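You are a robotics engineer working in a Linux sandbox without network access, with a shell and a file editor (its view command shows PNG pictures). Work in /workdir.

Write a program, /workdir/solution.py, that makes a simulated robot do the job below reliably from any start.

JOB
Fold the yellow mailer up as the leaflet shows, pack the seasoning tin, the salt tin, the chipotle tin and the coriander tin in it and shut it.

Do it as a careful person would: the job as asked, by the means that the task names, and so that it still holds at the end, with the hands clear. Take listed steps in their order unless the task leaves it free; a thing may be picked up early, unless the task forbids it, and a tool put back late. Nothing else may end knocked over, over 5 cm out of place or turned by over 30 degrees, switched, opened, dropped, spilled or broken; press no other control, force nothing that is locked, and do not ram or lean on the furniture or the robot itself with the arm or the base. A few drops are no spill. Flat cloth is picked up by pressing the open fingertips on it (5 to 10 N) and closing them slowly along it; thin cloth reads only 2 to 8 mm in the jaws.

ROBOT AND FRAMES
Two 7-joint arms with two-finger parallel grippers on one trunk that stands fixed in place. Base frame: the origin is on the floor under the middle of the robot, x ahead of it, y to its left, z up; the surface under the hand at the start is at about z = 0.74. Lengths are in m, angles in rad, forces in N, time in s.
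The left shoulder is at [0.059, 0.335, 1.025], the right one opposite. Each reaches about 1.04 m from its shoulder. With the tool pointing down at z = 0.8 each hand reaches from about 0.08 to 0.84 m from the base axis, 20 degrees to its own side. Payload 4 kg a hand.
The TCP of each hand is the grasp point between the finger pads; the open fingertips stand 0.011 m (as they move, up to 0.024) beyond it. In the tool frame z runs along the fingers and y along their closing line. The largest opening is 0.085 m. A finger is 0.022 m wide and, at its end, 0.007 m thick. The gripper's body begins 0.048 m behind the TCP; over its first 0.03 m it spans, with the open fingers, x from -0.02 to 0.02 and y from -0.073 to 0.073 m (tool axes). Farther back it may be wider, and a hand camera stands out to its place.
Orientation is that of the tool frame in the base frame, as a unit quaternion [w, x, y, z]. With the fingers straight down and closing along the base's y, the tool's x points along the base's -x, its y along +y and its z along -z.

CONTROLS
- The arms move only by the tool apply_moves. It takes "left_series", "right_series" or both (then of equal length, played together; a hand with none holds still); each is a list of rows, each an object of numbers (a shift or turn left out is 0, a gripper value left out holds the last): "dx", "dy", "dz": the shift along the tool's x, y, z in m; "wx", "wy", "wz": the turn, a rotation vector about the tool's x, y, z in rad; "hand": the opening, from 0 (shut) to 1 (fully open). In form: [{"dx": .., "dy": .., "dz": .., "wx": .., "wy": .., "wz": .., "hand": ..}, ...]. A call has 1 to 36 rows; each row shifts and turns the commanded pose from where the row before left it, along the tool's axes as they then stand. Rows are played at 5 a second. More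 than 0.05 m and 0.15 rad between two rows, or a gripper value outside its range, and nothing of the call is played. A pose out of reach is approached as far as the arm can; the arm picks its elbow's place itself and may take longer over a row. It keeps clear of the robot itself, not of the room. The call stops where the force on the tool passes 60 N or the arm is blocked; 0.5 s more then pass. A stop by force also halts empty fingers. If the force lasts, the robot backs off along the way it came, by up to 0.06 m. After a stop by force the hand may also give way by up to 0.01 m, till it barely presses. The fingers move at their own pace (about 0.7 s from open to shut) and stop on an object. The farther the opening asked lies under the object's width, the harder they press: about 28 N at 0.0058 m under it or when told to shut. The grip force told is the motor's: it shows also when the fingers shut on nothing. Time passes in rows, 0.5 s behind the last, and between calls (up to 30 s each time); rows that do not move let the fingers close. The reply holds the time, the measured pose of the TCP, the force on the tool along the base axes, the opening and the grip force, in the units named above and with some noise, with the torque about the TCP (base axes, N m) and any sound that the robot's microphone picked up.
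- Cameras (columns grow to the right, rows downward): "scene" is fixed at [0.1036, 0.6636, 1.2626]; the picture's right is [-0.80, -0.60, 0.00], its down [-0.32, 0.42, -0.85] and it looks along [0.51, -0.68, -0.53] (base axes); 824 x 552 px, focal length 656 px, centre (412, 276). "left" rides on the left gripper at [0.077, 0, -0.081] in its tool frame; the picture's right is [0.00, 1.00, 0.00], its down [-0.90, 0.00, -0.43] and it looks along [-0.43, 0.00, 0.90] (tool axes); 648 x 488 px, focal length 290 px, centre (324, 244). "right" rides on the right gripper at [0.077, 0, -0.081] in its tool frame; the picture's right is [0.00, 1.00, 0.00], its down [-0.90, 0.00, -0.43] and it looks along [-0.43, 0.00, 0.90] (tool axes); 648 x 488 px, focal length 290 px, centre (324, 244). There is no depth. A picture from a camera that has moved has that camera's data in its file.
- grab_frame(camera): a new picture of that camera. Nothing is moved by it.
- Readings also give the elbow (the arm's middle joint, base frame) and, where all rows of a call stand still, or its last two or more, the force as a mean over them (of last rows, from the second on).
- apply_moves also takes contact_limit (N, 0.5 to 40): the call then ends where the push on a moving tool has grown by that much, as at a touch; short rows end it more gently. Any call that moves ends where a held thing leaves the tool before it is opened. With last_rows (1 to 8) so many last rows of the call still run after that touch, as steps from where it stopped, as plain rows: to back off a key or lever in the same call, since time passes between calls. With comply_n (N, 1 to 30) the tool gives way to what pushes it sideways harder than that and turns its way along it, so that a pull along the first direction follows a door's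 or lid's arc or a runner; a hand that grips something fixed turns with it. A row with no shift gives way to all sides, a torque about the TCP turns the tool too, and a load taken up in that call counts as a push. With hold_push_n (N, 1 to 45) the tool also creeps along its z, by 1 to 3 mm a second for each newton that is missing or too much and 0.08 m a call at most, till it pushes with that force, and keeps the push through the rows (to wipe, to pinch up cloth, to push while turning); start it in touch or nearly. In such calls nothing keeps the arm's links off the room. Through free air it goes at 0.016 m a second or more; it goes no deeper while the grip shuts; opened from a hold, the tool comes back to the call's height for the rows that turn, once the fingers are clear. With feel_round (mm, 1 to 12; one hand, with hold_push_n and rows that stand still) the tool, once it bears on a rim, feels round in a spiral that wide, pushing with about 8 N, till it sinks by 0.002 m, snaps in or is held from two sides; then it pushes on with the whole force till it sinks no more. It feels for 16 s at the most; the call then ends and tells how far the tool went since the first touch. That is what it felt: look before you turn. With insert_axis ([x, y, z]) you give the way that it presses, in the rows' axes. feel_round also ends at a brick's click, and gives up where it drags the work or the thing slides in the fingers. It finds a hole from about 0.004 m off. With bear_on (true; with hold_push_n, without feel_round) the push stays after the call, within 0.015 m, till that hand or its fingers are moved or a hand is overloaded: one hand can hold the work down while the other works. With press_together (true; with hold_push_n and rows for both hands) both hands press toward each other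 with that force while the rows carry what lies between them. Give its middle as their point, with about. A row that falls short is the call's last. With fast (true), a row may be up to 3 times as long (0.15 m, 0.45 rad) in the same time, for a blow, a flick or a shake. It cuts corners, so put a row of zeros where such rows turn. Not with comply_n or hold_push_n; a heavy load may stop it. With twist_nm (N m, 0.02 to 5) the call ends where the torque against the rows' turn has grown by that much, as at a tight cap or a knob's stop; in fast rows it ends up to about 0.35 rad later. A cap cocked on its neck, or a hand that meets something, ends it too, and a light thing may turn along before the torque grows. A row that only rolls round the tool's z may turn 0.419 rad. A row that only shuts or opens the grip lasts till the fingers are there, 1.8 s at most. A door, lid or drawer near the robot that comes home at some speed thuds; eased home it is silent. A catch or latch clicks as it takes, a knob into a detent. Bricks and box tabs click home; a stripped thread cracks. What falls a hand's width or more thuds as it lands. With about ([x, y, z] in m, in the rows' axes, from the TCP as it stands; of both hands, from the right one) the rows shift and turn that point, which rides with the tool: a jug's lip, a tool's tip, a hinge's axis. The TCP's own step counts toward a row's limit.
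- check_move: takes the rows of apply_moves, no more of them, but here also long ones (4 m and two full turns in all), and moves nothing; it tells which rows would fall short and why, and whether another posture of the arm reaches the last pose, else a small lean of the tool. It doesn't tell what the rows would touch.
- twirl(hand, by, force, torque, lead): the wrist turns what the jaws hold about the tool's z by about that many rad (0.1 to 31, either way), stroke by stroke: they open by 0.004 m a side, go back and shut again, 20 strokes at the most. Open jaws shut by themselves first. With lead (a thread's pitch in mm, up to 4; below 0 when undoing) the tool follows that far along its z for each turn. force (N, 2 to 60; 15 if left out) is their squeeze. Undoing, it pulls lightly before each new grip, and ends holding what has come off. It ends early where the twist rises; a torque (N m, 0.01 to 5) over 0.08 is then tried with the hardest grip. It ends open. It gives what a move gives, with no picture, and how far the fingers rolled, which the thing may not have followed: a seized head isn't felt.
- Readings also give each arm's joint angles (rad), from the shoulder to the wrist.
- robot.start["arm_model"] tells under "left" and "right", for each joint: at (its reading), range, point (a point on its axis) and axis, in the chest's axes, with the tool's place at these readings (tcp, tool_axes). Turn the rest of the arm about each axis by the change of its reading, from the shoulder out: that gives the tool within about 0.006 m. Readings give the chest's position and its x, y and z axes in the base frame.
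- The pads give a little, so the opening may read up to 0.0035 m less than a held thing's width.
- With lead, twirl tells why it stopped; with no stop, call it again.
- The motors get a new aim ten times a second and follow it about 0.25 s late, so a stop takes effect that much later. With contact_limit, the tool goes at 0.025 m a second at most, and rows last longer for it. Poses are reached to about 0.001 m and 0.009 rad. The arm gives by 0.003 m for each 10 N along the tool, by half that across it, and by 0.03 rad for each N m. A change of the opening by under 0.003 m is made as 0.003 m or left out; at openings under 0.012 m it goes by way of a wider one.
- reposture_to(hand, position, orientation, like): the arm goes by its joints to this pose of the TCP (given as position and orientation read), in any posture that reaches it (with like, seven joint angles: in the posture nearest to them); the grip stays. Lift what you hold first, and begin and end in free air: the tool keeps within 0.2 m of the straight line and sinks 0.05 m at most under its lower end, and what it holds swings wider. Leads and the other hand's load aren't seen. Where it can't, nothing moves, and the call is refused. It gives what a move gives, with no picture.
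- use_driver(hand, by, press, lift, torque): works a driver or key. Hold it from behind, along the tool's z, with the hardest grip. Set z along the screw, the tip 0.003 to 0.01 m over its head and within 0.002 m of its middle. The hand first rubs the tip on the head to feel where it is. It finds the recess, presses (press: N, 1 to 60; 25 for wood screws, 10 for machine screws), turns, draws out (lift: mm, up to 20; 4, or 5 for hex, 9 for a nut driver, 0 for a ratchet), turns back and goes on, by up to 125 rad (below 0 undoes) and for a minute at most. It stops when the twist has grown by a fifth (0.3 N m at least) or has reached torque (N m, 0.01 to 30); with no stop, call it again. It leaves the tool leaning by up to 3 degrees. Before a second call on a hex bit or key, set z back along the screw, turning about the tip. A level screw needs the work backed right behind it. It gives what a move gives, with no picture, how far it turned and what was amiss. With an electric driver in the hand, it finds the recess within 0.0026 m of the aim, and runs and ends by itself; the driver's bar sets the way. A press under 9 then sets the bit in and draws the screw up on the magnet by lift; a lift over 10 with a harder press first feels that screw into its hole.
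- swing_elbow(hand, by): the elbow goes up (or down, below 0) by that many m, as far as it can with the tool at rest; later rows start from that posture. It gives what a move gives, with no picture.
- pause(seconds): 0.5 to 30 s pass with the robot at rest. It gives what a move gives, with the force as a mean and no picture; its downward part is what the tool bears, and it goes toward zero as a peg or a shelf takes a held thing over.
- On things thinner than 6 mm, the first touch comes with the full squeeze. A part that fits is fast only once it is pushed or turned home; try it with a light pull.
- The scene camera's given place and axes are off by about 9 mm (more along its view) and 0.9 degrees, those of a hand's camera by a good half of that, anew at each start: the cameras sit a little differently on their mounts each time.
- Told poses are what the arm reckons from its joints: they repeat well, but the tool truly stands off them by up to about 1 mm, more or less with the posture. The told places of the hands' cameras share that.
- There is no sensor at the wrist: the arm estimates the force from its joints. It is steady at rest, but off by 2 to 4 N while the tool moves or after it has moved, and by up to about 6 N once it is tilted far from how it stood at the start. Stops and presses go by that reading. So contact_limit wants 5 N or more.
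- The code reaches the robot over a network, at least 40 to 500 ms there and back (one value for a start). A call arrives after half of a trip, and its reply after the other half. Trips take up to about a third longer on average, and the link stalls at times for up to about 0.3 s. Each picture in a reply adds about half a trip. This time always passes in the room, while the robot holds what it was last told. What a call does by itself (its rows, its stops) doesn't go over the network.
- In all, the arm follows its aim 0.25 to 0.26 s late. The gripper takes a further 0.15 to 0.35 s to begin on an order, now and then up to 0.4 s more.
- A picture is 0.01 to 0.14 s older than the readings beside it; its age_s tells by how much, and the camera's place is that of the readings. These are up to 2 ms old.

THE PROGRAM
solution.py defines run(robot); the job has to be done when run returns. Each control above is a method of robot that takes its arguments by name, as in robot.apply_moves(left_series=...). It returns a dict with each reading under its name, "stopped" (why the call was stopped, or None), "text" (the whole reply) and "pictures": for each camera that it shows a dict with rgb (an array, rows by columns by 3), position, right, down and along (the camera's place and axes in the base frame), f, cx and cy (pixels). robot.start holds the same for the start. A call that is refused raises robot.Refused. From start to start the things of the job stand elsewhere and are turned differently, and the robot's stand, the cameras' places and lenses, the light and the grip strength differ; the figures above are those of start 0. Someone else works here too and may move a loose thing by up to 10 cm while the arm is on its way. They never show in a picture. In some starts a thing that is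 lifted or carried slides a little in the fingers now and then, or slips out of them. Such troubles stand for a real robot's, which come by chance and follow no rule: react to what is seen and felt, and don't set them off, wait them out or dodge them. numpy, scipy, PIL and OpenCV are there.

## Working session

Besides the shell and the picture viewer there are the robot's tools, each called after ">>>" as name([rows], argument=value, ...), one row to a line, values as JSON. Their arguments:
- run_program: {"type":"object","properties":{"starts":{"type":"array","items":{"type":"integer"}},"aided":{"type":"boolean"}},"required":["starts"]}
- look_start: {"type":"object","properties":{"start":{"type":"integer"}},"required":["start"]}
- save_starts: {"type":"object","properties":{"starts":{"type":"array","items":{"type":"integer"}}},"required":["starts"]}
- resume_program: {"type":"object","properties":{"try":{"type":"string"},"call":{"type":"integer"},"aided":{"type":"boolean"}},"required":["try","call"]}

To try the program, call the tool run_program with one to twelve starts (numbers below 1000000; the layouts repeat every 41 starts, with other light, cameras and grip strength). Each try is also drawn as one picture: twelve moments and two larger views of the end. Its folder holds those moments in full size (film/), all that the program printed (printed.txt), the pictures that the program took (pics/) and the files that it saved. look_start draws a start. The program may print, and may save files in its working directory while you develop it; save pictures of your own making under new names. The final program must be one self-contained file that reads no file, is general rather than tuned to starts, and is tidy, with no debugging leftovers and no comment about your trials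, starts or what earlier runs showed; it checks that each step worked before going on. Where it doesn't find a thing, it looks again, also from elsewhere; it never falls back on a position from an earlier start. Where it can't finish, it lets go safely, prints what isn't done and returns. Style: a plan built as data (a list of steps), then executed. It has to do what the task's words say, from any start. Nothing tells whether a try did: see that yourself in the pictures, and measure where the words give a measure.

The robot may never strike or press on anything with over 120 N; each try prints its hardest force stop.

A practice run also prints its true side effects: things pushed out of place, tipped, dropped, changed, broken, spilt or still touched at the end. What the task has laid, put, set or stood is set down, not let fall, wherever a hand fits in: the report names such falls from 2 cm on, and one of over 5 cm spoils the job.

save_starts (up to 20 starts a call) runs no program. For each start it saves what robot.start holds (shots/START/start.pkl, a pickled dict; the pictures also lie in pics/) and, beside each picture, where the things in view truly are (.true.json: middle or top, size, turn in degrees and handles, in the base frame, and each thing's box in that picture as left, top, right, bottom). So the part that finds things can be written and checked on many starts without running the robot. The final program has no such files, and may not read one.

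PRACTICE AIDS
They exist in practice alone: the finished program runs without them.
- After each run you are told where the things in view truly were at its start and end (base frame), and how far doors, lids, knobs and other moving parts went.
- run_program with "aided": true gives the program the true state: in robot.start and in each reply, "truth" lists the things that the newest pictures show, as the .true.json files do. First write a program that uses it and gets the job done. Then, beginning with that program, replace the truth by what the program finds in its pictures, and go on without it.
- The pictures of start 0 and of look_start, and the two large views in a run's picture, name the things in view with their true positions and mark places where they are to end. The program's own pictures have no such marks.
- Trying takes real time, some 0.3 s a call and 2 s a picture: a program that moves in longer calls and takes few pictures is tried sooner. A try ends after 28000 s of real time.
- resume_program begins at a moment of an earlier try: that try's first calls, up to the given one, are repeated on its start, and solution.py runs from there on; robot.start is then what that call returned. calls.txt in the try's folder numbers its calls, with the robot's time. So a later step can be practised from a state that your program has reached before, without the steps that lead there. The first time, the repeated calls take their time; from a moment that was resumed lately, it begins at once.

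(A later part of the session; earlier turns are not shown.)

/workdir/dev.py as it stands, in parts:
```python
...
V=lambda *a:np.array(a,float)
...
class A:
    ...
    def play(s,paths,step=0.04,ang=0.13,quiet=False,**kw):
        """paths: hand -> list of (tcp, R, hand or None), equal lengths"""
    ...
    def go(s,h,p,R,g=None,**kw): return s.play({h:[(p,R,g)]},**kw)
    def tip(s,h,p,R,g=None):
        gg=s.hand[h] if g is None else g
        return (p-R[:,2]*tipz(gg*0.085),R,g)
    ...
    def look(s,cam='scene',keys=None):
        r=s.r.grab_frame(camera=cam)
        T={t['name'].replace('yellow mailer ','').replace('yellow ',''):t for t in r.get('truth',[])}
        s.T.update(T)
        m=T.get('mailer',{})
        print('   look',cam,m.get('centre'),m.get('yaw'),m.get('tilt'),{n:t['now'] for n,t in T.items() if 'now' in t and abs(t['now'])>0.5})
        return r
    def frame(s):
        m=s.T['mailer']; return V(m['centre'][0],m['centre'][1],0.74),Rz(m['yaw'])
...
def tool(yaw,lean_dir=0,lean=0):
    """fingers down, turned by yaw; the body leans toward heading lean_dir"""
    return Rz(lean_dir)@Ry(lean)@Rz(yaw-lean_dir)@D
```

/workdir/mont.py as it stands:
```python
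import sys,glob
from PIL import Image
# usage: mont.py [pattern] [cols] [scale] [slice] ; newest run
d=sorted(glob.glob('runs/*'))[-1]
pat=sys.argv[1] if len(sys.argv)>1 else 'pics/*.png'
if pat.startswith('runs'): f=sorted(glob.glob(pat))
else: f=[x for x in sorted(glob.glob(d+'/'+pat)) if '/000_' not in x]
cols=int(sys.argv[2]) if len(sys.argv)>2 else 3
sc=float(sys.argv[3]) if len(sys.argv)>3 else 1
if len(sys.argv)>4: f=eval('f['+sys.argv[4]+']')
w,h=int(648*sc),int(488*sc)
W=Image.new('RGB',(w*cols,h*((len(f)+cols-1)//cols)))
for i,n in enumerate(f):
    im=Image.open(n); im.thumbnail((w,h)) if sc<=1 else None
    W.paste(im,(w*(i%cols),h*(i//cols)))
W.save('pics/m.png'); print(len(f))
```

```bash
cd /workdir; ./L; python3 mont.py 'pics/*right.png' 4 0.6
```

```text
/workdir/runs/011_start0
   look scene [0.487, 0.023, 0.741] -69.0 0 {}
t=2.0 l p=[ 499.3  300.1 1050.1] err=[-0.7  0.1  0.1] F=[1.0, -3.2, 1.3] gap=0.0851 
t=5.0 r p=[423.9 -38.5 795.1] err=[ 0.4  0.4 -0.3] F=[0.3, -0.8, 0.1] gap=0.0784 
t=6.7 r p=[423.5 -38.6 758.5] err=[0.  0.3 0.1] F=[-0.3, 0.0, 0.9] gap=0.0784 
t=8.4 r p=[424.  -38.5 754.2] err=[0.5 0.4 5.8] F=[-1.0, -1.0, 12.1] gap=0.08 
   look right [0.487, 0.023, 0.741] -69.0 0 {}
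t=11.1 r p=[426.3 -37.6 756.6] err=[0.1 0.2 6.1] F=[-2.6, -2.7, 12.0] gap=0.0741 
4.9
   look right [0.487, 0.024, 0.742] -69.0 0 {}
t=13.3 r p=[429.3 -36.3 757.7] err=[1.3 0.8 6. ] F=[-1.4, -1.8, 12.2] gap=0.0697 
3.8
   look right [0.487, 0.024, 0.741] -69.0 0 {}
t=15.9 r p=[429.9 -34.8 760.5] err=[0. 0. 0.] F=[-0.5, -1.3, 2.0] gap=0.06 ['stopped in row 3 (right hand): the held thing left the tool; the commanded pose is now the measured one']
0.7
   look right [0.492, 0.027, 0.742] -69.0 0 {}
t=18.4 r p=[435.3 -33.  762.3] err=[2.6 2.3 4.6] F=[1.4, 1.0, 6.9] gap=0.0633 
2.4
   look right [0.492, 0.027, 0.742] -69.0 0 {}
t=20.8 r p=[438.2 -32.3 765.7] err=[2.7 2.  3.7] F=[1.6, 0.3, 6.1] gap=0.0633 
2.3
   look right [0.492, 0.026, 0.741] -69.0 0 {}
t=23.2 r p=[440.9 -31.4 769.1] err=[1.7 1.4 2.8] F=[2.4, 0.1, 5.2] gap=0.0633 
1.3
   look right [0.491, 0.026, 0.742] -69.0 0 {}
t=25.8 r p=[445.3 -30.4 771.9] err=[0.9 0.4 1. ] F=[1.1, 1.7, 3.2] gap=0.0628 
0.6
   look right [0.49, 0.025, 0.742] -69.0 0 {}
t=28.4 r p=[450.6 -28.9 776.1] err=[ 0.6 -0.2  1.9] F=[1.6, 2.1, 5.9] gap=0.0605 
0.0
   look right [0.49, 0.024, 0.742] -69.0 0 {}
t=30.6 r p=[443.4 -31.6 776.2] err=[ 0.9 -0.   0.5] F=[1.1, 1.7, 3.8] gap=0.0757 
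   look right [0.489, 0.024, 0.741] -69.0 0 {}
   look right [0.489, 0.024, 0.741] -69.0 0 {}
11
```

View /workdir/pics/m.png

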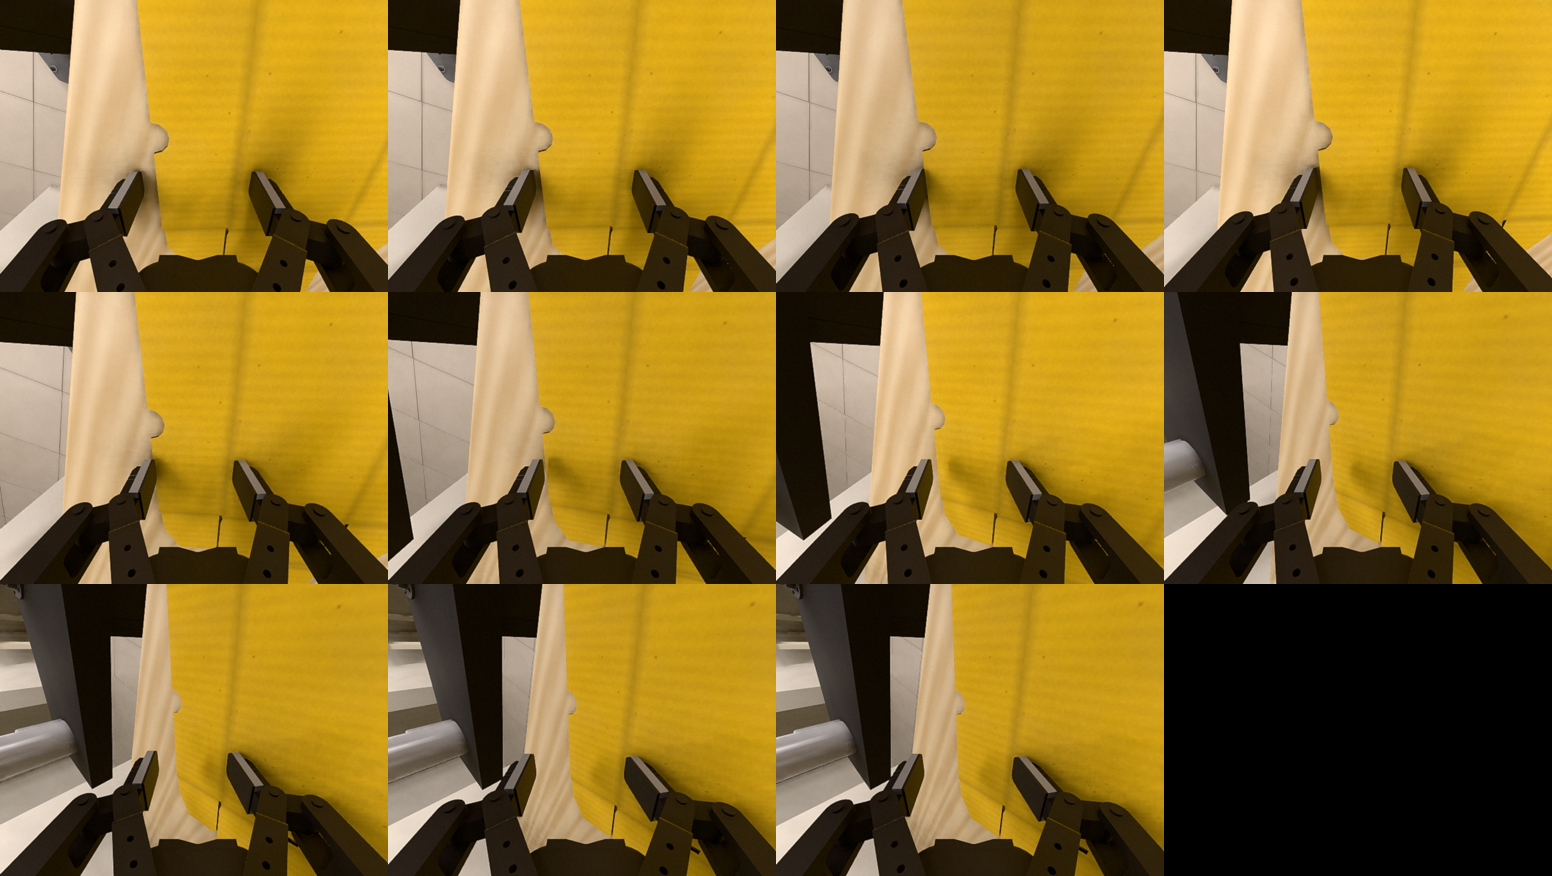

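```bash
cd /workdir; cat > solution.py <<'E'
import sys; sys.path.insert(0,'/workdir')
from dev import *
def run(robot):
    a=A(robot)
    a.look('scene')
    o,M=a.frame()
    P=lambda x,y,z:o+M@V(x,y,z)/1000
    a.go('left',V(0.5,0.3,1.05),D)
    R=M@tool(0)
    for (x,y,z) in ((200,120,0),(0,0,3)):
        a.play({'right':[a.tip('right',P(x,y,50),R,0)]},quiet=True)
        a.play({'right':[a.tip('right',P(x,y,z-12),R)]},step=0.01)
        for d in (10,20,30):
            a.play({'right':[a.tip('right',P(x,y+d,z-12),R)]},step=0.003)
        a.play({'right':[a.tip('right',P(x,y+d,50),R)]},quiet=True)
        a.look('right')
    o,M=a.frame()
    RL=M@tool(90,110,42)
    a.play({'right':[a.tip('right',P(40,-130,60),M@tool(0))]})
    a.play({'left':[a.tip('left',P(-10,-33,80),RL,0)]})
    a.play({'left':[a.tip('left',P(-10,-33,-2),RL)]},step=0.01)
    # back of the shut finger
    def arc(t,L=55,drop=1,lean=0,z0=-0.5):
        t=np.radians(t); l=np.radians(lean)
        return a.tip('right',P(-15,-51.4-L*np.cos(t)-6.5*np.cos(l),max(z0,1.4+L*np.sin(t)-drop)),M@tool(0,270,lean))
    a.play({'right':[arc(0,66,2)]},step=0.01)
    a.play({'right':[arc(0,53,2)]},step=0.003)
    for t in (5,10,15,20,25):
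        a.play({'right':[arc(t,53,2)]},step=0.002)
        a.look('right')
    for top in (45,70,90,105):
        a.play({'right':[arc(t,50,3,max(0,t-25)*0.6) for t in np.linspace(25,top,8)]})
        a.look('right')
        a.play({'right':[arc(t,50,3,max(0,t-25)*0.6) for t in np.linspace(top,10,8)]})
        a.look('right')
    robot.pause(seconds=10)
    a.look('right')
E
```

```text
(no output)
```

>>> run_program(starts=[0], aided=true)

```text
start 0: the program ran to its end; ended at 93 s after 49 calls; force stops 0; side effects: gift is still touched; picture: runs/012_start0/film.png
truly, at the start (base frame, m): yellow mailer middle [0.487, 0.023, 0.741], turned -69.0 degrees; seasoning tin middle [0.431, 0.333, 0.749], turned -157.0 degrees; yellow mailer inside top [0.491, 0.025, 0.743], turned -69.0 degrees; salt tin middle [0.565, 0.308, 0.749], turned 136.0 degrees; chipotle tin middle [0.502, -0.334, 0.749], turned -171.0 degrees; coriander tin middle [0.654, -0.383, 0.749], turned -150.0 degrees; yellow mailer right inner wall middle [0.552, -0.146, 0.741], turned to -0.0 degrees (shut 90.0, open 0.0); yellow mailer right wall top middle [0.54, -0.117, 0.741], turned to -0.0 degrees (shut 90.0, open 0.0); yellow mailer right front ear middle [0.451, -0.105, 0.741], turned to -0.0 degrees (shut 90.0, open 0.0); yellow mailer right outer wall middle [0.529, -0.086, 0.741], turned to -0.0 degrees (shut 90.0, open 0.0); yellow mailer right back ear middle [0.599, -0.049, 0.741], turned to 0.0 degrees (shut 90.0, open 0.0); yellow mailer left back ear middle [0.523, 0.152, 0.741], turned to 0.0 degrees (shut 90.0, open 0.0); yellow mailer left wall top middle [0.434, 0.163, 0.741], turned to -0.0 degrees (shut 90.0, open 0.0); yellow mailer left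 outer wall middle [0.445, 0.133, 0.741], turned to -0.0 degrees (shut 90.0, open 0.0); yellow mailer left inner wall middle [0.423, 0.193, 0.741], turned to -0.0 degrees (shut 90.0, open 0.0); yellow mailer left lid wing middle [0.601, 0.172, 0.741], turned to 0.0 degrees (shut 90.0, open 0.0)
truly, at the end (base frame, m): yellow mailer middle [0.51, 0.033, 0.741], turned -69.0 degrees; seasoning tin middle [0.431, 0.333, 0.749], turned -157.0 degrees; yellow mailer inside top [0.514, 0.035, 0.743], turned -69.0 degrees; salt tin middle [0.565, 0.308, 0.749], turned 136.0 degrees; yellow mailer front wall middle [0.435, 0.005, 0.742], turned to 0.0 degrees (shut 90.0, open 0.0); yellow mailer left front ear middle [0.398, 0.106, 0.742], turned to 0.0 degrees (shut 90.0, open 0.0); yellow mailer back wall middle [0.586, 0.062, 0.742], turned to 0.0 degrees (shut 90.0, open 0.0); yellow mailer left outer wall middle [0.469, 0.143, 0.742], turned to 0.0 degrees (shut 90.0, open 0.0); yellow mailer right front ear middle [0.474, -0.095, 0.742], turned to 0.0 degrees (shut 90.0, open 0.0); yellow mailer left back ear middle [0.546, 0.162, 0.742], turned to 0.0 degrees (shut 90.0, open 0.0); yellow mailer left wall top middle [0.457, 0.174, 0.742], turned to -0.0 degrees (shut 90.0, open 0.0); yellow mailer right outer wall middle [0.552, -0.076, 0.742], turned to 0.0 degrees (shut 90.0, open 0.0); yellow mailer right back ear middle [0.622, -0.039, 0.742], turned to 0.0 degrees (shut 90.0, open 0.0); yellow mailer left inner wall middle [0.446, 0.203, 0.742], turned to -0.0 degrees (shut 90.0, open 0.0); yellow mailer right wall top middle [0.563, -0.107, 0.742], turned to -0.0 degrees (shut 90.0, open 0.0); yellow mailer lid middle [0.659, 0.09, 0.742], turned to -0.0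 degrees (shut 90.0, open 0.0)
truly, parts that move: yellow mailer right inner wall turns from 90 (shut) to 0 (open) degrees: -0 at the start, -0 to -0 on the way, -0 at the end; yellow mailer right wall top turns from 90 (shut) to 0 (open) degrees: -0 at the start, -0 to -0 on the way, -0 at the end; yellow mailer right front ear turns from 90 (shut) to 0 (open) degrees: -0 at the start, -0 to -0 on the way, 0 at the end; yellow mailer right outer wall turns from 90 (shut) to 0 (open) degrees: -0 at the start, -0 to -0 on the way, 0 at the end; yellow mailer right back ear turns from 90 (shut) to 0 (open) degrees: 0 at the start, 0 to 0 on the way, 0 at the end; yellow mailer left back ear turns from 90 (shut) to 0 (open) degrees: 0 at the start, 0 to 0 on the way, 0 at the end; yellow mailer left wall top turns from 90 (shut) to 0 (open) degrees: -0 at the start, -0 to -0 on the way, -0 at the end; yellow mailer left outer wall turns from 90 (shut) to 0 (open) degrees: -0 at the start, -0 to -0 on the way, 0 at the end
```

```bash
cd /workdir; ./L
```

```text
/workdir/runs/012_start0
   look scene [0.487, 0.023, 0.741] -69.0 0 {}
t=2.8 l p=[ 500.9  299.4 1050.2] err=[ 0.9 -0.6  0.2] F=[1.6, -3.5, 2.4] gap=0.0851 
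t=8.0 r p=[ 670.6 -120.5  764.1] err=[-0.1  0.2 11.9] F=[-6.8, -2.8, 19.0] gap=0.0 
t=9.8 r p=[ 678.4 -117.7  763.9] err=[-1.6 -0.6 11.7] F=[-10.3, -4.4, 19.1] gap=0.0 
t=11.5 r p=[ 688.1 -114.2  764. ] err=[-1.3 -0.7 11.8] F=[-10.2, -4.4, 19.4] gap=0.0 
t=13.2 r p=[ 698.  -110.4  764. ] err=[-0.7 -0.4 11.8] F=[-9.3, -4.0, 18.3] gap=0.0 
   look right [0.487, 0.023, 0.741] -69.0 0 {}
t=19.7 r p=[487.   23.1 766.3] err=[ 0.   0.1 11.1] F=[-4.6, -4.2, 20.3] gap=0.0 
t=21.4 r p=[495.1  28.8 766.4] err=[-1.2  2.2 11.2] F=[-7.6, -3.7, 21.9] gap=0.0 
t=23.2 r p=[503.7  32.8 766.5] err=[-2.   2.6 11.3] F=[-7.2, -4.4, 21.2] gap=0.0 
t=24.9 r p=[513.2  36.3 766.3] err=[-1.8  2.5 11.1] F=[-7.9, -3.4, 20.5] gap=0.0 
   look right [0.509, 0.034, 0.742] -69.0 0 {}
t=28.9 r p=[402.3 -50.1 824.6] err=[ 0.3 -0.2  0.4] F=[1.1, -0.3, -0.7] gap=0.0 
t=32.3 l p=[487.7  42.8 838.8] err=[0.9 0.7 0.8] F=[1.6, -2.7, 1.2] gap=0.0 
t=35.1 l p=[487.4  43.3 767.2] err=[ 0.6  1.2 11.2] F=[-4.3, 0.3, 21.9] gap=0.0 
t=37.8 r p=[388.7   4.3 763.8] err=[0.7 0.7 0.1] F=[1.4, -0.7, 0.2] gap=0.0 
t=39.8 r p=[397.    7.1 764. ] err=[-3.1 -1.2  0.3] F=[-4.5, -3.2, 2.5] gap=0.0 
t=41.3 r p=[397.2   7.2 766.4] err=[-3.1 -1.1 -1.8] F=[-3.8, -2.0, -0.9] gap=0.0 
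   look right [0.509, 0.034, 0.741] -69.0 0 {'front wall': 2.4}
t=43.5 r p=[397.5   7.4 771.2] err=[-3.3 -1.1 -1.6] F=[-3.3, -2.1, -1.4] gap=0.0 
   look right [0.509, 0.034, 0.741] -69.0 0 {'front wall': 7.1}
t=45.7 r p=[398.5   7.4 774.6] err=[-3.3 -1.5 -2.7] F=[-3.4, -2.7, -2.7] gap=0.0 
   look right [0.51, 0.034, 0.741] -69.0 0 {'front wall': 10.5}
t=47.9 r p=[403.5  10.3 782.2] err=[0.4 0.9 0.5] F=[1.8, 0.1, -1.4] gap=0.0 
   look right [0.51, 0.034, 0.741] -69.0 0 {}
t=50.1 r p=[405.3  10.6 786.5] err=[0.6 0.6 0.5] F=[0.9, -0.8, -1.3] gap=0.0 
   look right [0.51, 0.034, 0.741] -69.0 0 {}
t=53.3 r p=[412.5  13.3 797.5] err=[0.5 0.5 0.1] F=[0.5, -1.2, -1.0] gap=0.0 
   look right [0.51, 0.034, 0.741] -69.0 0 {}
t=56.5 r p=[403.7  10.3 771.2] err=[ 0.1  0.7 -0.1] F=[0.6, 0.8, -0.7] gap=0.0 
   look right [0.51, 0.034, 0.741] -69.0 0 {}
t=59.9 r p=[424.3  17.6 807.5] err=[0.3 0.2 0.5] F=[0.3, -1.3, -1.3] gap=0.0 
   look right [0.51, 0.034, 0.741] -69.0 0 {}
t=63.2 r p=[403.7  10.4 770.9] err=[ 0.1  0.8 -0.4] F=[0.5, 0.5, 0.1] gap=0.0 
   look right [0.51, 0.034, 0.741] -69.0 0 {}
t=67.5 r p=[437.   21.9 806.3] err=[ 0.3 -0.4 -0.9] F=[0.5, -0.9, -1.1] gap=0.0 
   look right [0.51, 0.034, 0.741] -69.0 0 {}
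t=71.3 r p=[403.9   9.3 770.8] err=[ 0.3 -0.3 -0.5] F=[0.4, -0.3, 0.6] gap=0.0 
   look right [0.51, 0.034, 0.741] -69.0 0 {}
t=75.6 r p=[447.2  26.4 803.3] err=[0.3 0.2 0.4] F=[-0.5, -1.0, -2.2] gap=0.0 
   look right [0.51, 0.034, 0.741] -69.0 0 {}
t=80.5 r p=[403.9  10.3 771.9] err=[0.3 0.7 0.6] F=[0.2, 0.0, -0.3] gap=0.0 
   look right [0.51, 0.034, 0.741] -69.0 0 {}
   look right [0.51, 0.033, 0.741] -69.0 0 {}
```

```bash
cd /workdir
cat > solution.py <<'E'
import sys; sys.path.insert(0,'/workdir')
from dev import *
def run(robot):
    a=A(robot)
    a.look('scene')
    o,M=a.frame()
    P=lambda x,y,z:o+M@V(x,y,z)/1000
    RL=M@tool(90,110,42)
    a.play({'right':[a.tip('right',P(40,-130,60),M@tool(0),0)]})
    a.play({'left':[a.tip('left',P(-20,-33,80),RL,0)]})
    a.play({'left':[a.tip('left',P(-20,-33,-10),RL)]},step=0.01)
    # back of the shut finger
    def arc(t,L=55,drop=1,lean=0,z0=-0.5):
        t=np.radians(t); l=np.radians(lean)
        return a.tip('right',P(-20,-51.4-L*np.cos(t)-6.5*np.cos(l),max(z0,1.4+L*np.sin(t)-drop)),M@tool(0,270,lean))
    a.play({'right':[arc(0,66,2)]},step=0.01)
    a.play({'right':[arc(0,47,2)]},step=0.003)
    for t in (5,10,15,20,25,35):
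        a.play({'right':[arc(t,47,0)]},step=0.002)
        a.look('right')
    for top in (45,70,90,105):
        a.play({'right':[arc(t,50,3,max(0,t-25)*0.6) for t in np.linspace(35,top,8)]})
        a.look('right')
        a.play({'right':[arc(t,50,3,max(0,t-25)*0.6) for t in np.linspace(top,5,8)]})
        a.look('right')
    robot.pause(seconds=10)
    a.look('right')
E
```

```text
(no output)
```

>>> run_program(starts=[0], aided=true)

```text
start 0: the program ran to its end; ended at 68 s after 36 calls; force stops 0; side effects: gift is still touched; gift front is still touched; picture: runs/013_start0/film.png
truly, at the start (base frame, m): yellow mailer middle [0.487, 0.023, 0.741], turned -69.0 degrees; seasoning tin middle [0.431, 0.333, 0.749], turned -157.0 degrees; yellow mailer inside top [0.491, 0.025, 0.743], turned -69.0 degrees; salt tin middle [0.565, 0.308, 0.749], turned 136.0 degrees; chipotle tin middle [0.502, -0.334, 0.749], turned -171.0 degrees; coriander tin middle [0.654, -0.383, 0.749], turned -150.0 degrees; yellow mailer right inner wall middle [0.552, -0.146, 0.741], turned to -0.0 degrees (shut 90.0, open 0.0); yellow mailer right wall top middle [0.54, -0.117, 0.741], turned to -0.0 degrees (shut 90.0, open 0.0); yellow mailer right front ear middle [0.451, -0.105, 0.741], turned to -0.0 degrees (shut 90.0, open 0.0); yellow mailer right outer wall middle [0.529, -0.086, 0.741], turned to -0.0 degrees (shut 90.0, open 0.0); yellow mailer right back ear middle [0.599, -0.049, 0.741], turned to 0.0 degrees (shut 90.0, open 0.0); yellow mailer left back ear middle [0.523, 0.152, 0.741], turned to 0.0 degrees (shut 90.0, open 0.0); yellow mailer left wall top middle [0.434, 0.163, 0.741], turned to -0.0 degrees (shut 90.0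, open 0.0); yellow mailer left outer wall middle [0.445, 0.133, 0.741], turned to -0.0 degrees (shut 90.0, open 0.0); yellow mailer left inner wall middle [0.423, 0.193, 0.741], turned to -0.0 degrees (shut 90.0, open 0.0); yellow mailer left lid wing middle [0.601, 0.172, 0.741], turned to 0.0 degrees (shut 90.0, open 0.0)
truly, at the end (base frame, m): yellow mailer middle [0.49, 0.022, 0.741], turned -69.0 degrees; seasoning tin middle [0.431, 0.333, 0.749], turned -157.0 degrees; yellow mailer inside top [0.493, 0.024, 0.743], turned -69.0 degrees; salt tin middle [0.565, 0.308, 0.749], turned 136.0 degrees; yellow mailer front wall middle [0.415, -0.006, 0.742], turned to 0.4 degrees (shut 90.0, open 0.0); yellow mailer left front ear middle [0.378, 0.095, 0.742], turned to 0.0 degrees (shut 90.0, open 0.0); yellow mailer left outer wall middle [0.448, 0.132, 0.742], turned to 0.1 degrees (shut 90.0, open 0.0); yellow mailer back wall middle [0.565, 0.051, 0.742], turned to 0.0 degrees (shut 90.0, open 0.0); yellow mailer left wall top middle [0.436, 0.162, 0.742], turned to -0.0 degrees (shut 90.0, open 0.0); yellow mailer left back ear middle [0.525, 0.151, 0.742], turned to 0.0 degrees (shut 90.0, open 0.0); yellow mailer right front ear middle [0.454, -0.106, 0.742], turned to -0.0 degrees (shut 90.0, open 0.0); yellow mailer right outer wall middle [0.532, -0.087, 0.742], turned to 0.0 degrees (shut 90.0, open 0.0); yellow mailer left inner wall middle [0.425, 0.192, 0.742], turned to -0.0 degrees (shut 90.0, open 0.0); yellow mailer right back ear middle [0.602, -0.05, 0.742], turned to 0.0 degrees (shut 90.0, open 0.0); yellow mailer right wall top middle [0.543, -0.117, 0.742], turned to -0.0 degrees (shut 90.0, open 0.0); yellow mailer lid middle [0.639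, 0.079, 0.742], turned to -0.0 degrees (shut 90.0, open 0.0)
truly, parts that move: yellow mailer right inner wall turns from 90 (shut) to 0 (open) degrees: -0 at the start, -0 to -0 on the way, -0 at the end; yellow mailer right wall top turns from 90 (shut) to 0 (open) degrees: -0 at the start, -0 to -0 on the way, -0 at the end; yellow mailer right front ear turns from 90 (shut) to 0 (open) degrees: -0 at the start, -0 to -0 on the way, -0 at the end; yellow mailer right outer wall turns from 90 (shut) to 0 (open) degrees: -0 at the start, -0 to -0 on the way, 0 at the end; yellow mailer right back ear turns from 90 (shut) to 0 (open) degrees: 0 at the start, 0 to 0 on the way, 0 at the end; yellow mailer left back ear turns from 90 (shut) to 0 (open) degrees: 0 at the start, 0 to 0 on the way, 0 at the end; yellow mailer left wall top turns from 90 (shut) to 0 (open) degrees: -0 at the start, -0 to -0 on the way, -0 at the end; yellow mailer left outer wall turns from 90 (shut) to 0 (open) degrees: -0 at the start, -0 to 0.1 on the way, 0.1 at the end
```

```bash
cd /workdir; ./L
```

```text
/workdir/runs/013_start0
   look scene [0.487, 0.023, 0.741] -69.0 0 {}
t=3.4 r p=[380.  -60.9 823.5] err=[ 0.   0.  -0.7] F=[0.6, -0.4, 0.2] gap=0.0 
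t=5.8 l p=[462.2  39.5 838.3] err=[ 0.9 -1.   0.3] F=[0.6, -2.3, 0.0] gap=0.0 
t=8.5 l p=[461.8  41.  767.1] err=[ 0.5  0.5 19.1] F=[-4.7, 5.7, 40.7] gap=0.0 
t=11.2 r p=[363.7  -2.4 763.9] err=[-0.5  0.3  0.2] F=[0.5, -0.4, 1.4] gap=0.0 
t=13.6 r p=[373.8   2.1 764.2] err=[-8.1 -2.   0.5] F=[-11.6, -5.0, 4.5] gap=0.0 
t=15.1 r p=[375.5   2.  766.8] err=[-6.6 -2.1 -2.9] F=[-8.8, -3.4, -1.3] gap=0.0 
   look right [0.489, 0.023, 0.741] -69.0 0 {'front wall': 2.9}
t=17.3 r p=[376.    2.3 771.1] err=[-6.6 -2.  -2.7] F=[-9.8, -3.6, -1.5] gap=0.0 
   look right [0.489, 0.023, 0.741] -69.0 0 {'front wall': 7.0}
t=19.5 r p=[376.7   2.4 775.3] err=[-6.7 -2.3 -2.5] F=[-9.6, -3.1, -1.5] gap=0.0 
   look right [0.489, 0.023, 0.741] -69.0 0 {'front wall': 11.2}
t=21.7 r p=[377.7   2.6 778.8] err=[-6.8 -2.5 -2.9] F=[-9.4, -3.8, -1.6] gap=0.0 
   look right [0.489, 0.023, 0.741] -69.0 0 {'front wall': 14.9}
t=23.9 r p=[378.9   3.1 783. ] err=[-7.1 -2.6 -2.5] F=[-9.8, -4.9, -0.8] gap=0.0 
   look right [0.489, 0.023, 0.741] -69.0 0 {'front wall': 19.4}
t=26.5 r p=[382.6   4.2 791. ] err=[-7.2 -2.9 -1.6] F=[-10.9, -5.2, 1.3] gap=0.0 
   look right [0.489, 0.023, 0.741] -69.0 0 {'front wall': 28.0}
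t=29.7 r p=[382.7   4.6 797.5] err=[-5.5 -1.9  0.1] F=[-9.5, -3.4, 1.2] gap=0.0 
   look right [0.49, 0.023, 0.741] -69.0 0 {'front wall': 36.7}
t=32.9 r p=[379.6   3.7 768.1] err=[0.3 0.6 1.1] F=[1.6, -0.5, 2.4] gap=0.0 
   look right [0.49, 0.023, 0.741] -69.0 0 {'front wall': 1.1}
t=36.1 r p=[399.5  11.2 807.1] err=[-0.7  0.1  0.1] F=[-0.3, -2.3, -1.7] gap=0.0 
   look right [0.49, 0.023, 0.741] -69.0 0 {'front wall': 9.1}
t=39.4 r p=[380.1   3.7 767.8] err=[0.8 0.6 0.8] F=[2.4, 0.5, 2.9] gap=0.0 
   look right [0.49, 0.023, 0.741] -69.0 0 {'front wall': 0.9}
t=43.5 r p=[413.8  15.9 806.8] err=[ 0.9 -0.1 -0.4] F=[0.5, -0.8, -1.3] gap=0.0 
   look right [0.49, 0.023, 0.741] -69.0 0 {'front wall': 8.5}
t=47.2 r p=[379.9   3.2 767.5] err=[0.6 0.1 0.5] F=[1.4, -0.6, 3.1] gap=0.0 
   look right [0.49, 0.023, 0.741] -69.0 0 {'front wall': 0.6}
t=51.0 r p=[423.7  20.  803.5] err=[0.6 0.1 0.6] F=[-0.4, -1.1, -1.7] gap=0.0 
   look right [0.49, 0.023, 0.741] -69.0 0 {'front wall': 7.7}
t=55.2 r p=[380.1   3.6 767.2] err=[0.8 0.5 0.2] F=[0.8, -0.3, 2.1] gap=0.0 
   look right [0.49, 0.023, 0.741] -69.0 0 {}
   look right [0.49, 0.022, 0.741] -69.0 0 {}
```

```bash
cd /workdir; cat > solution.py <<'E'
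import sys; sys.path.insert(0,'/workdir')
from dev import *
def run(robot):
    a=A(robot)
    a.look('scene')
    o,M=a.frame()
    P=lambda x,y,z:o+M@V(x,y,z)/1000
    RL=M@tool(90,110,42)
    a.play({'right':[a.tip('right',P(40,-130,60),M@tool(0),0)]})
    a.play({'left':[a.tip('left',P(-20,-33,80),RL,0)]})
    a.play({'left':[a.tip('left',P(-20,-33,-6),RL)]},step=0.01)
    def arc(t,L=55,drop=1,lean=0,z0=-0.5):
        t=np.radians(t); l=np.radians(lean)
        return a.tip('right',P(-20,-51.4-L*np.cos(t)-6.5*np.cos(l),max(z0,1.4+L*np.sin(t)-drop)),M@tool(0,270,lean))
    a.play({'right':[arc(0,66,2)]},step=0.01)
    a.play({'right':[arc(0,48,2)]},step=0.003)
    a.play({'right':[arc(t,48,-t/5) for t in (5,10,15,20,25,35,45)]},step=0.004)
    a.look('right')
    a.play({'right':[arc(t,L,d,l) for t,L,d,l in ((55,52,-4,5),(62,52,0,15),(70,48,0,25))]},step=0.004)
    a.look('right')
    for top,back in ((75,25),(90,35),(105,45),(120,50)):
        a.play({'right':[arc(t,45,0,25+max(0,t-60)*0.4) for t in np.linspace(70,top,6)]})
        a.look('right')
        a.play({'right':[arc(t,45,0,25+max(0,t-60)*0.4) for t in np.linspace(top,back,6)]})
        a.look('right')
    robot.pause(seconds=10)
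    a.look('right')
    robot.pause(seconds=30)
    a.look('right')
E
```

```text
(no output)
```

>>> run_program(starts=[0], aided=true)

```text
start 0: the program ran to its end; ended at 90 s after 30 calls; force stops 0; side effects: gift is still touched; picture: runs/014_start0/film.png
truly, at the start (base frame, m): yellow mailer middle [0.487, 0.023, 0.741], turned -69.0 degrees; seasoning tin middle [0.431, 0.333, 0.749], turned -157.0 degrees; yellow mailer inside top [0.491, 0.025, 0.743], turned -69.0 degrees; salt tin middle [0.565, 0.308, 0.749], turned 136.0 degrees; chipotle tin middle [0.502, -0.334, 0.749], turned -171.0 degrees; coriander tin middle [0.654, -0.383, 0.749], turned -150.0 degrees; yellow mailer right inner wall middle [0.552, -0.146, 0.741], turned to -0.0 degrees (shut 90.0, open 0.0); yellow mailer right wall top middle [0.54, -0.117, 0.741], turned to -0.0 degrees (shut 90.0, open 0.0); yellow mailer right front ear middle [0.451, -0.105, 0.741], turned to -0.0 degrees (shut 90.0, open 0.0); yellow mailer right outer wall middle [0.529, -0.086, 0.741], turned to -0.0 degrees (shut 90.0, open 0.0); yellow mailer right back ear middle [0.599, -0.049, 0.741], turned to 0.0 degrees (shut 90.0, open 0.0); yellow mailer left back ear middle [0.523, 0.152, 0.741], turned to 0.0 degrees (shut 90.0, open 0.0); yellow mailer left wall top middle [0.434, 0.163, 0.741], turned to -0.0 degrees (shut 90.0, open 0.0); yellow mailer left outer wall middle [0.445, 0.133, 0.741], turned to -0.0 degrees (shut 90.0, open 0.0); yellow mailer left inner wall middle [0.423, 0.193, 0.741], turned to -0.0 degrees (shut 90.0, open 0.0); yellow mailer left lid wing middle [0.601, 0.172, 0.741], turned to 0.0 degrees (shut 90.0, open 0.0)
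truly, at the end (base frame, m): yellow mailer middle [0.489, 0.022, 0.741], turned -69.0 degrees; seasoning tin middle [0.431, 0.333, 0.749], turned -157.0 degrees; yellow mailer inside top [0.493, 0.024, 0.743], turned -69.0 degrees; salt tin middle [0.565, 0.308, 0.749], turned 136.0 degrees; yellow mailer front wall middle [0.414, -0.006, 0.744], turned to 4.6 degrees (shut 90.0, open 0.0); yellow mailer left outer wall middle [0.447, 0.132, 0.742], turned to 0.0 degrees (shut 90.0, open 0.0); yellow mailer left front ear middle [0.377, 0.095, 0.744], turned to 0.0 degrees (shut 90.0, open 0.0); yellow mailer back wall middle [0.564, 0.051, 0.742], turned to 0.0 degrees (shut 90.0, open 0.0); yellow mailer left wall top middle [0.436, 0.162, 0.742], turned to -0.0 degrees (shut 90.0, open 0.0); yellow mailer left back ear middle [0.525, 0.151, 0.742], turned to 0.0 degrees (shut 90.0, open 0.0); yellow mailer right front ear middle [0.454, -0.106, 0.744], turned to 0.0 degrees (shut 90.0, open 0.0); yellow mailer right outer wall middle [0.531, -0.087, 0.742], turned to 0.0 degrees (shut 90.0, open 0.0); yellow mailer left inner wall middle [0.424, 0.192, 0.742], turned to -0.0 degrees (shut 90.0, open 0.0); yellow mailer right back ear middle [0.601, -0.05, 0.742], turned to 0.0 degrees (shut 90.0, open 0.0); yellow mailer right wall top middle [0.543, -0.118, 0.742], turned to -0.0 degrees (shut 90.0, open 0.0); yellow mailer lid middle [0.638, 0.079, 0.742], turned to -0.0 degrees (shut 90.0, open 0.0)
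truly, parts that move: yellow mailer right inner wall turns from 90 (shut) to 0 (open) degrees: -0 at the start, -0 to -0 on the way, -0 at the end; yellow mailer right wall top turns from 90 (shut) to 0 (open) degrees: -0 at the start, -0 to -0 on the way, -0 at the end; yellow mailer right front ear turns from 90 (shut) to 0 (open) degrees: -0 at the start, -0 to -0 on the way, 0 at the end; yellow mailer right outer wall turns from 90 (shut) to 0 (open) degrees: -0 at the start, -0 to -0 on the way, 0 at the end; yellow mailer right back ear turns from 90 (shut) to 0 (open) degrees: 0 at the start, 0 to 0 on the way, 0 at the end; yellow mailer left back ear turns from 90 (shut) to 0 (open) degrees: 0 at the start, 0 to 0 on the way, 0 at the end; yellow mailer left wall top turns from 90 (shut) to 0 (open) degrees: -0 at the start, -0 to -0 on the way, -0 at the end; yellow mailer left outer wall turns from 90 (shut) to 0 (open) degrees: -0 at the start, -0 to -0 on the way, 0 at the end
```

```bash
cd /workdir; ./L
```

```text
/workdir/runs/014_start0
   look scene [0.487, 0.023, 0.741] -69.0 0 {}
t=3.5 r p=[379.5 -61.7 824.1] err=[-0.5 -0.8 -0.1] F=[0.3, -0.7, -0.1] gap=0.0 
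t=5.9 l p=[461.7  40.1 838.1] err=[ 0.4 -0.4  0.1] F=[0.3, -1.5, 0.5] gap=0.0 
t=8.6 l p=[461.7  40.5 767.2] err=[ 0.4  0.  15.2] F=[-2.6, 4.6, 34.8] gap=0.0 
t=11.3 r p=[363.9  -2.1 763.7] err=[-0.3  0.6 -0. ] F=[0.6, -0.7, 1.3] gap=0.0 
t=13.5 r p=[373.9   1.1 764.4] err=[-7.1 -2.6  0.7] F=[-10.0, -5.0, 3.9] gap=0.0 
t=17.6 r p=[394.5   9.  808.5] err=[ 0.4  0.2 -0.1] F=[-0.9, 0.0, -0.2] gap=0.0 
   look right [0.489, 0.023, 0.741] -69.0 0 {'front wall': 4.6}
t=20.6 r p=[401.2  11.8 808.4] err=[-0.3  0.2 -0.1] F=[-0.7, -1.2, -1.4] gap=0.0 
   look right [0.489, 0.023, 0.741] -69.0 0 {'front wall': 4.6}
t=23.5 r p=[403.7  12.9 806. ] err=[-0.4  0.3  0.4] F=[0.7, -1.5, -0.9] gap=0.0 
   look right [0.489, 0.023, 0.741] -69.0 0 {'front wall': 4.6}
t=26.3 r p=[378.8   3.4 782. ] err=[ 0.1  0.5 -0.4] F=[-0.4, 0.2, -0.9] gap=0.0 
   look right [0.489, 0.023, 0.741] -69.0 0 {'front wall': 4.6}
t=29.1 r p=[412.5  16.3 806. ] err=[-0.9  0.1  0.3] F=[0.0, -1.5, -1.3] gap=0.0 
   look right [0.489, 0.023, 0.741] -69.0 0 {'front wall': 4.6}
t=32.0 r p=[382.    4.9 789. ] err=[-0.4  0.6 -0.2] F=[0.2, -0.9, -0.3] gap=0.0 
   look right [0.489, 0.023, 0.741] -69.0 0 {'front wall': 4.6}
t=35.7 r p=[423.4  20.3 802.7] err=[0.5 0.5 0.1] F=[-0.8, -2.3, -1.7] gap=0.0 
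   look right [0.489, 0.023, 0.741] -69.0 0 {'front wall': 4.6}
t=39.3 r p=[387.3   7.  794.8] err=[ 0.2  0.9 -0.4] F=[1.1, -0.2, -0.5] gap=0.0 
   look right [0.489, 0.023, 0.741] -69.0 0 {'front wall': 4.6}
t=42.5 r p=[432.2  23.9 795.7] err=[ 0.4  0.7 -0.6] F=[0.2, -1.2, -1.7] gap=0.0 
   look right [0.489, 0.023, 0.741] -69.0 0 {'front wall': 4.6}
t=45.4 r p=[390.1   7.7 797.4] err=[ 0.3  0.6 -0.4] F=[1.3, 0.0, -1.2] gap=0.0 
   look right [0.489, 0.023, 0.741] -69.0 0 {'front wall': 4.6}
   look right [0.489, 0.023, 0.741] -69.0 0 {'front wall': 4.6}
   look right [0.489, 0.022, 0.741] -69.0 0 {'front wall': 4.6}
```

```bash
cd /workdir; cat > solution.py <<'E'
import sys; sys.path.insert(0,'/workdir')
from dev import *
def run(robot):
    a=A(robot)
    a.look('scene')
    o,M=a.frame()
    P=lambda x,y,z:o+M@V(x,y,z)/1000
    RL=M@tool(90,110,42)
    a.play({'right':[a.tip('right',P(40,-130,60),M@tool(0),0)]})
    a.play({'left':[a.tip('left',P(-20,-33,80),RL,0)]})
    a.play({'left':[a.tip('left',P(-20,-33,-6),RL)]},step=0.01)
    def arc(t,L=55,drop=1,lean=0,z0=-0.5):
        t=np.radians(t); l=np.radians(lean)
        return a.tip('right',P(-20,-51.4-L*np.cos(t)-6.5*np.cos(l),max(z0,1.4+L*np.sin(t)-drop)),M@tool(0,270,lean))
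    a.play({'right':[arc(0,66,2)]},step=0.01)
    a.play({'right':[arc(0,47,2)]},step=0.003)
    a.play({'right':[arc(t,47,0) for t in (5,10,15,20,25,35,45)]},step=0.004)
    a.look('right')
    a.play({'right':[arc(t,47,0) for t in (55,65,70)]},step=0.004)
    a.look('right')
    a.play({'right':[arc(70,65,0),arc(45,70,0),arc(10,70,0,25)]},step=0.02)
    a.look('right')
    for top,back in ((75,15),(90,25),(105,35),(120,45)):
        a.play({'right':[arc(t,45,0,25+max(0,t-60)*0.4) for t in np.linspace(back-5,top,6)]})
        a.look('right')
        a.play({'right':[arc(t,45,0,25+max(0,t-60)*0.4) for t in np.linspace(top,back,6)]})
        a.look('right')
    robot.pause(seconds=10)
    a.look('right')
    robot.pause(seconds=30)
    a.look('right')
E
```

```text
(no output)
```

>>> run_program(starts=[0], aided=true)

```text
start 0: the program ran to its end; ended at 92 s after 32 calls; force stops 0; side effects: gift is still touched; picture: runs/015_start0/film.png
truly, at the start (base frame, m): yellow mailer middle [0.487, 0.023, 0.741], turned -69.0 degrees; seasoning tin middle [0.431, 0.333, 0.749], turned -157.0 degrees; yellow mailer inside top [0.491, 0.025, 0.743], turned -69.0 degrees; salt tin middle [0.565, 0.308, 0.749], turned 136.0 degrees; chipotle tin middle [0.502, -0.334, 0.749], turned -171.0 degrees; coriander tin middle [0.654, -0.383, 0.749], turned -150.0 degrees; yellow mailer right inner wall middle [0.552, -0.146, 0.741], turned to -0.0 degrees (shut 90.0, open 0.0); yellow mailer right wall top middle [0.54, -0.117, 0.741], turned to -0.0 degrees (shut 90.0, open 0.0); yellow mailer right front ear middle [0.451, -0.105, 0.741], turned to -0.0 degrees (shut 90.0, open 0.0); yellow mailer right outer wall middle [0.529, -0.086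, 0.741], turned to -0.0 degrees (shut 90.0, open 0.0); yellow mailer right back ear middle [0.599, -0.049, 0.741], turned to 0.0 degrees (shut 90.0, open 0.0); yellow mailer left back ear middle [0.523, 0.152, 0.741], turned to 0.0 degrees (shut 90.0, open 0.0); yellow mailer left wall top middle [0.434, 0.163, 0.741], turned to -0.0 degrees (shut 90.0, open 0.0); yellow mailer left outer wall middle [0.445, 0.133, 0.741], turned to -0.0 degrees (shut 90.0, open 0.0); yellow mailer left inner wall middle [0.423, 0.193, 0.741], turned to -0.0 degrees (shut 90.0, open 0.0); yellow mailer left lid wing middle [0.601, 0.172, 0.741], turned to 0.0 degrees (shut 90.0, open 0.0)
truly, at the end (base frame, m): yellow mailer middle [0.489, 0.022, 0.741], turned -69.0 degrees; seasoning tin middle [0.431, 0.333, 0.749], turned -157.0 degrees; yellow mailer inside top [0.493, 0.024, 0.743], turned -69.0 degrees; salt tin middle [0.565, 0.308, 0.749], turned 136.0 degrees; yellow mailer front wall middle [0.428, -0.001, 0.766], turned to 59.5 degrees (shut 90.0, open 0.0); yellow mailer left front ear middle [0.39, 0.1, 0.765], turned to 0.0 degrees (shut 90.0, open 0.0); yellow mailer left outer wall middle [0.448, 0.132, 0.742], turned to 0.0 degrees (shut 90.0, open 0.0); yellow mailer back wall middle [0.565, 0.051, 0.742], turned to 0.0 degrees (shut 90.0, open 0.0); yellow mailer left wall top middle [0.436, 0.163, 0.742], turned to -0.0 degrees (shut 90.0, open 0.0); yellow mailer left back ear middle [0.525, 0.151, 0.742], turned to 0.0 degrees (shut 90.0, open 0.0); yellow mailer right front ear middle [0.466, -0.101, 0.765], turned to 0.0 degrees (shut 90.0, open 0.0); yellow mailer right outer wall middle [0.531, -0.087, 0.742], turned to 0.0 degrees (shut 90.0, open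 0.0); yellow mailer left inner wall middle [0.425, 0.192, 0.742], turned to -0.0 degrees (shut 90.0, open 0.0); yellow mailer right back ear middle [0.602, -0.05, 0.742], turned to 0.0 degrees (shut 90.0, open 0.0); yellow mailer right wall top middle [0.543, -0.118, 0.742], turned to -0.0 degrees (shut 90.0, open 0.0); yellow mailer lid middle [0.639, 0.079, 0.742], turned to -0.0 degrees (shut 90.0, open 0.0)
truly, parts that move: yellow mailer right inner wall turns from 90 (shut) to 0 (open) degrees: -0 at the start, -0 to -0 on the way, -0 at the end; yellow mailer right wall top turns from 90 (shut) to 0 (open) degrees: -0 at the start, -0 to -0 on the way, -0 at the end; yellow mailer right front ear turns from 90 (shut) to 0 (open) degrees: -0 at the start, -0 to -0 on the way, 0 at the end; yellow mailer right outer wall turns from 90 (shut) to 0 (open) degrees: -0 at the start, -0 to -0 on the way, 0 at the end; yellow mailer right back ear turns from 90 (shut) to 0 (open) degrees: 0 at the start, 0 to 0 on the way, 0 at the end; yellow mailer left back ear turns from 90 (shut) to 0 (open) degrees: 0 at the start, 0 to 0 on the way, 0 at the end; yellow mailer left wall top turns from 90 (shut) to 0 (open) degrees: -0 at the start, -0 to -0 on the way, -0 at the end; yellow mailer left outer wall turns from 90 (shut) to 0 (open) degrees: -0 at the start, -0 to -0 on the way, 0 at the end
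```

```bash
cd /workdir; ./L
```

```text
/workdir/runs/015_start0
   look scene [0.487, 0.023, 0.741] -69.0 0 {}
t=3.5 r p=[379.5 -61.7 824.1] err=[-0.5 -0.8 -0.1] F=[0.3, -0.7, -0.1] gap=0.0 
t=5.9 l p=[461.7  40.1 838.1] err=[ 0.4 -0.4  0.1] F=[0.3, -1.5, 0.5] gap=0.0 
t=8.6 l p=[461.7  40.5 767.2] err=[ 0.4  0.  15.2] F=[-2.6, 4.6, 34.8] gap=0.0 
t=11.3 r p=[363.9  -2.1 763.7] err=[-0.3  0.6 -0. ] F=[0.6, -0.7, 1.3] gap=0.0 
t=13.7 r p=[374.2   0.9 764.2] err=[-7.7 -3.2  0.5] F=[-10.8, -6.1, 4.6] gap=0.0 
t=17.8 r p=[387.2   5.6 798.5] err=[-7.6 -3.4 -0.4] F=[-12.7, -6.2, 4.9] gap=0.0 
   look right [0.489, 0.023, 0.741] -69.0 0 {'front wall': 37.4}
t=21.0 r p=[407.1  13.4 815.6] err=[-3.7 -1.8  5.8] F=[-9.8, -6.9, 13.3] gap=0.0 
   look right [0.489, 0.023, 0.741] -69.0 0 {'front wall': 65.1}
t=24.5 r p=[352.4  -6.8 776.1] err=[-0.   0.4  0.6] F=[0.6, -0.2, -1.7] gap=0.0 
   look right [0.489, 0.023, 0.741] -69.0 0 {'front wall': 31.5}
t=27.4 r p=[403.5  12.7 805.8] err=[-0.6  0.1  0.2] F=[-1.6, -2.4, -2.3] gap=0.0 
   look right [0.489, 0.023, 0.741] -69.0 0 {'front wall': 77.4}
t=30.3 r p=[376.8   2.3 775.3] err=[0.6 0.4 0.3] F=[-0.3, -0.5, -0.9] gap=0.0 
   look right [0.489, 0.023, 0.741] -69.0 0 {'front wall': 39.0}
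t=33.2 r p=[412.7  16.4 806.9] err=[-0.7  0.2  1.2] F=[-2.9, -3.8, -3.5] gap=0.0 
   look right [0.489, 0.023, 0.741] -69.0 0 {'front wall': 88.3}
t=36.1 r p=[379.    3.5 783.2] err=[0.3 0.6 0.8] F=[0.2, -2.0, -1.0] gap=0.0 
   look right [0.489, 0.023, 0.741] -69.0 0 {'front wall': 45.1}
t=39.9 r p=[422.2  20.  804.2] err=[-0.7  0.2  1.6] F=[-3.0, -2.5, -2.6] gap=0.0 
   look right [0.489, 0.023, 0.741] -69.0 0 {'front wall': 99.9}
t=42.7 r p=[382.5   4.9 789.5] err=[0.1 0.6 0.3] F=[0.8, -0.2, -0.8] gap=0.0 
   look right [0.489, 0.023, 0.741] -69.0 0 {'front wall': 51.8}
t=45.5 r p=[431.1  23.8 797.8] err=[-0.7  0.6  1.5] F=[-1.6, -2.7, -1.6] gap=0.0 
   look right [0.489, 0.023, 0.741] -69.0 0 {'front wall': 114.0}
t=48.3 r p=[387.1   7.2 796.4] err=[0.  1.1 1.2] F=[1.6, -0.6, -2.1] gap=0.0 
   look right [0.489, 0.023, 0.741] -69.0 0 {'front wall': 59.5}
   look right [0.489, 0.023, 0.741] -69.0 0 {'front wall': 59.5}
   look right [0.489, 0.022, 0.741] -69.0 0 {'front wall': 59.5}
```

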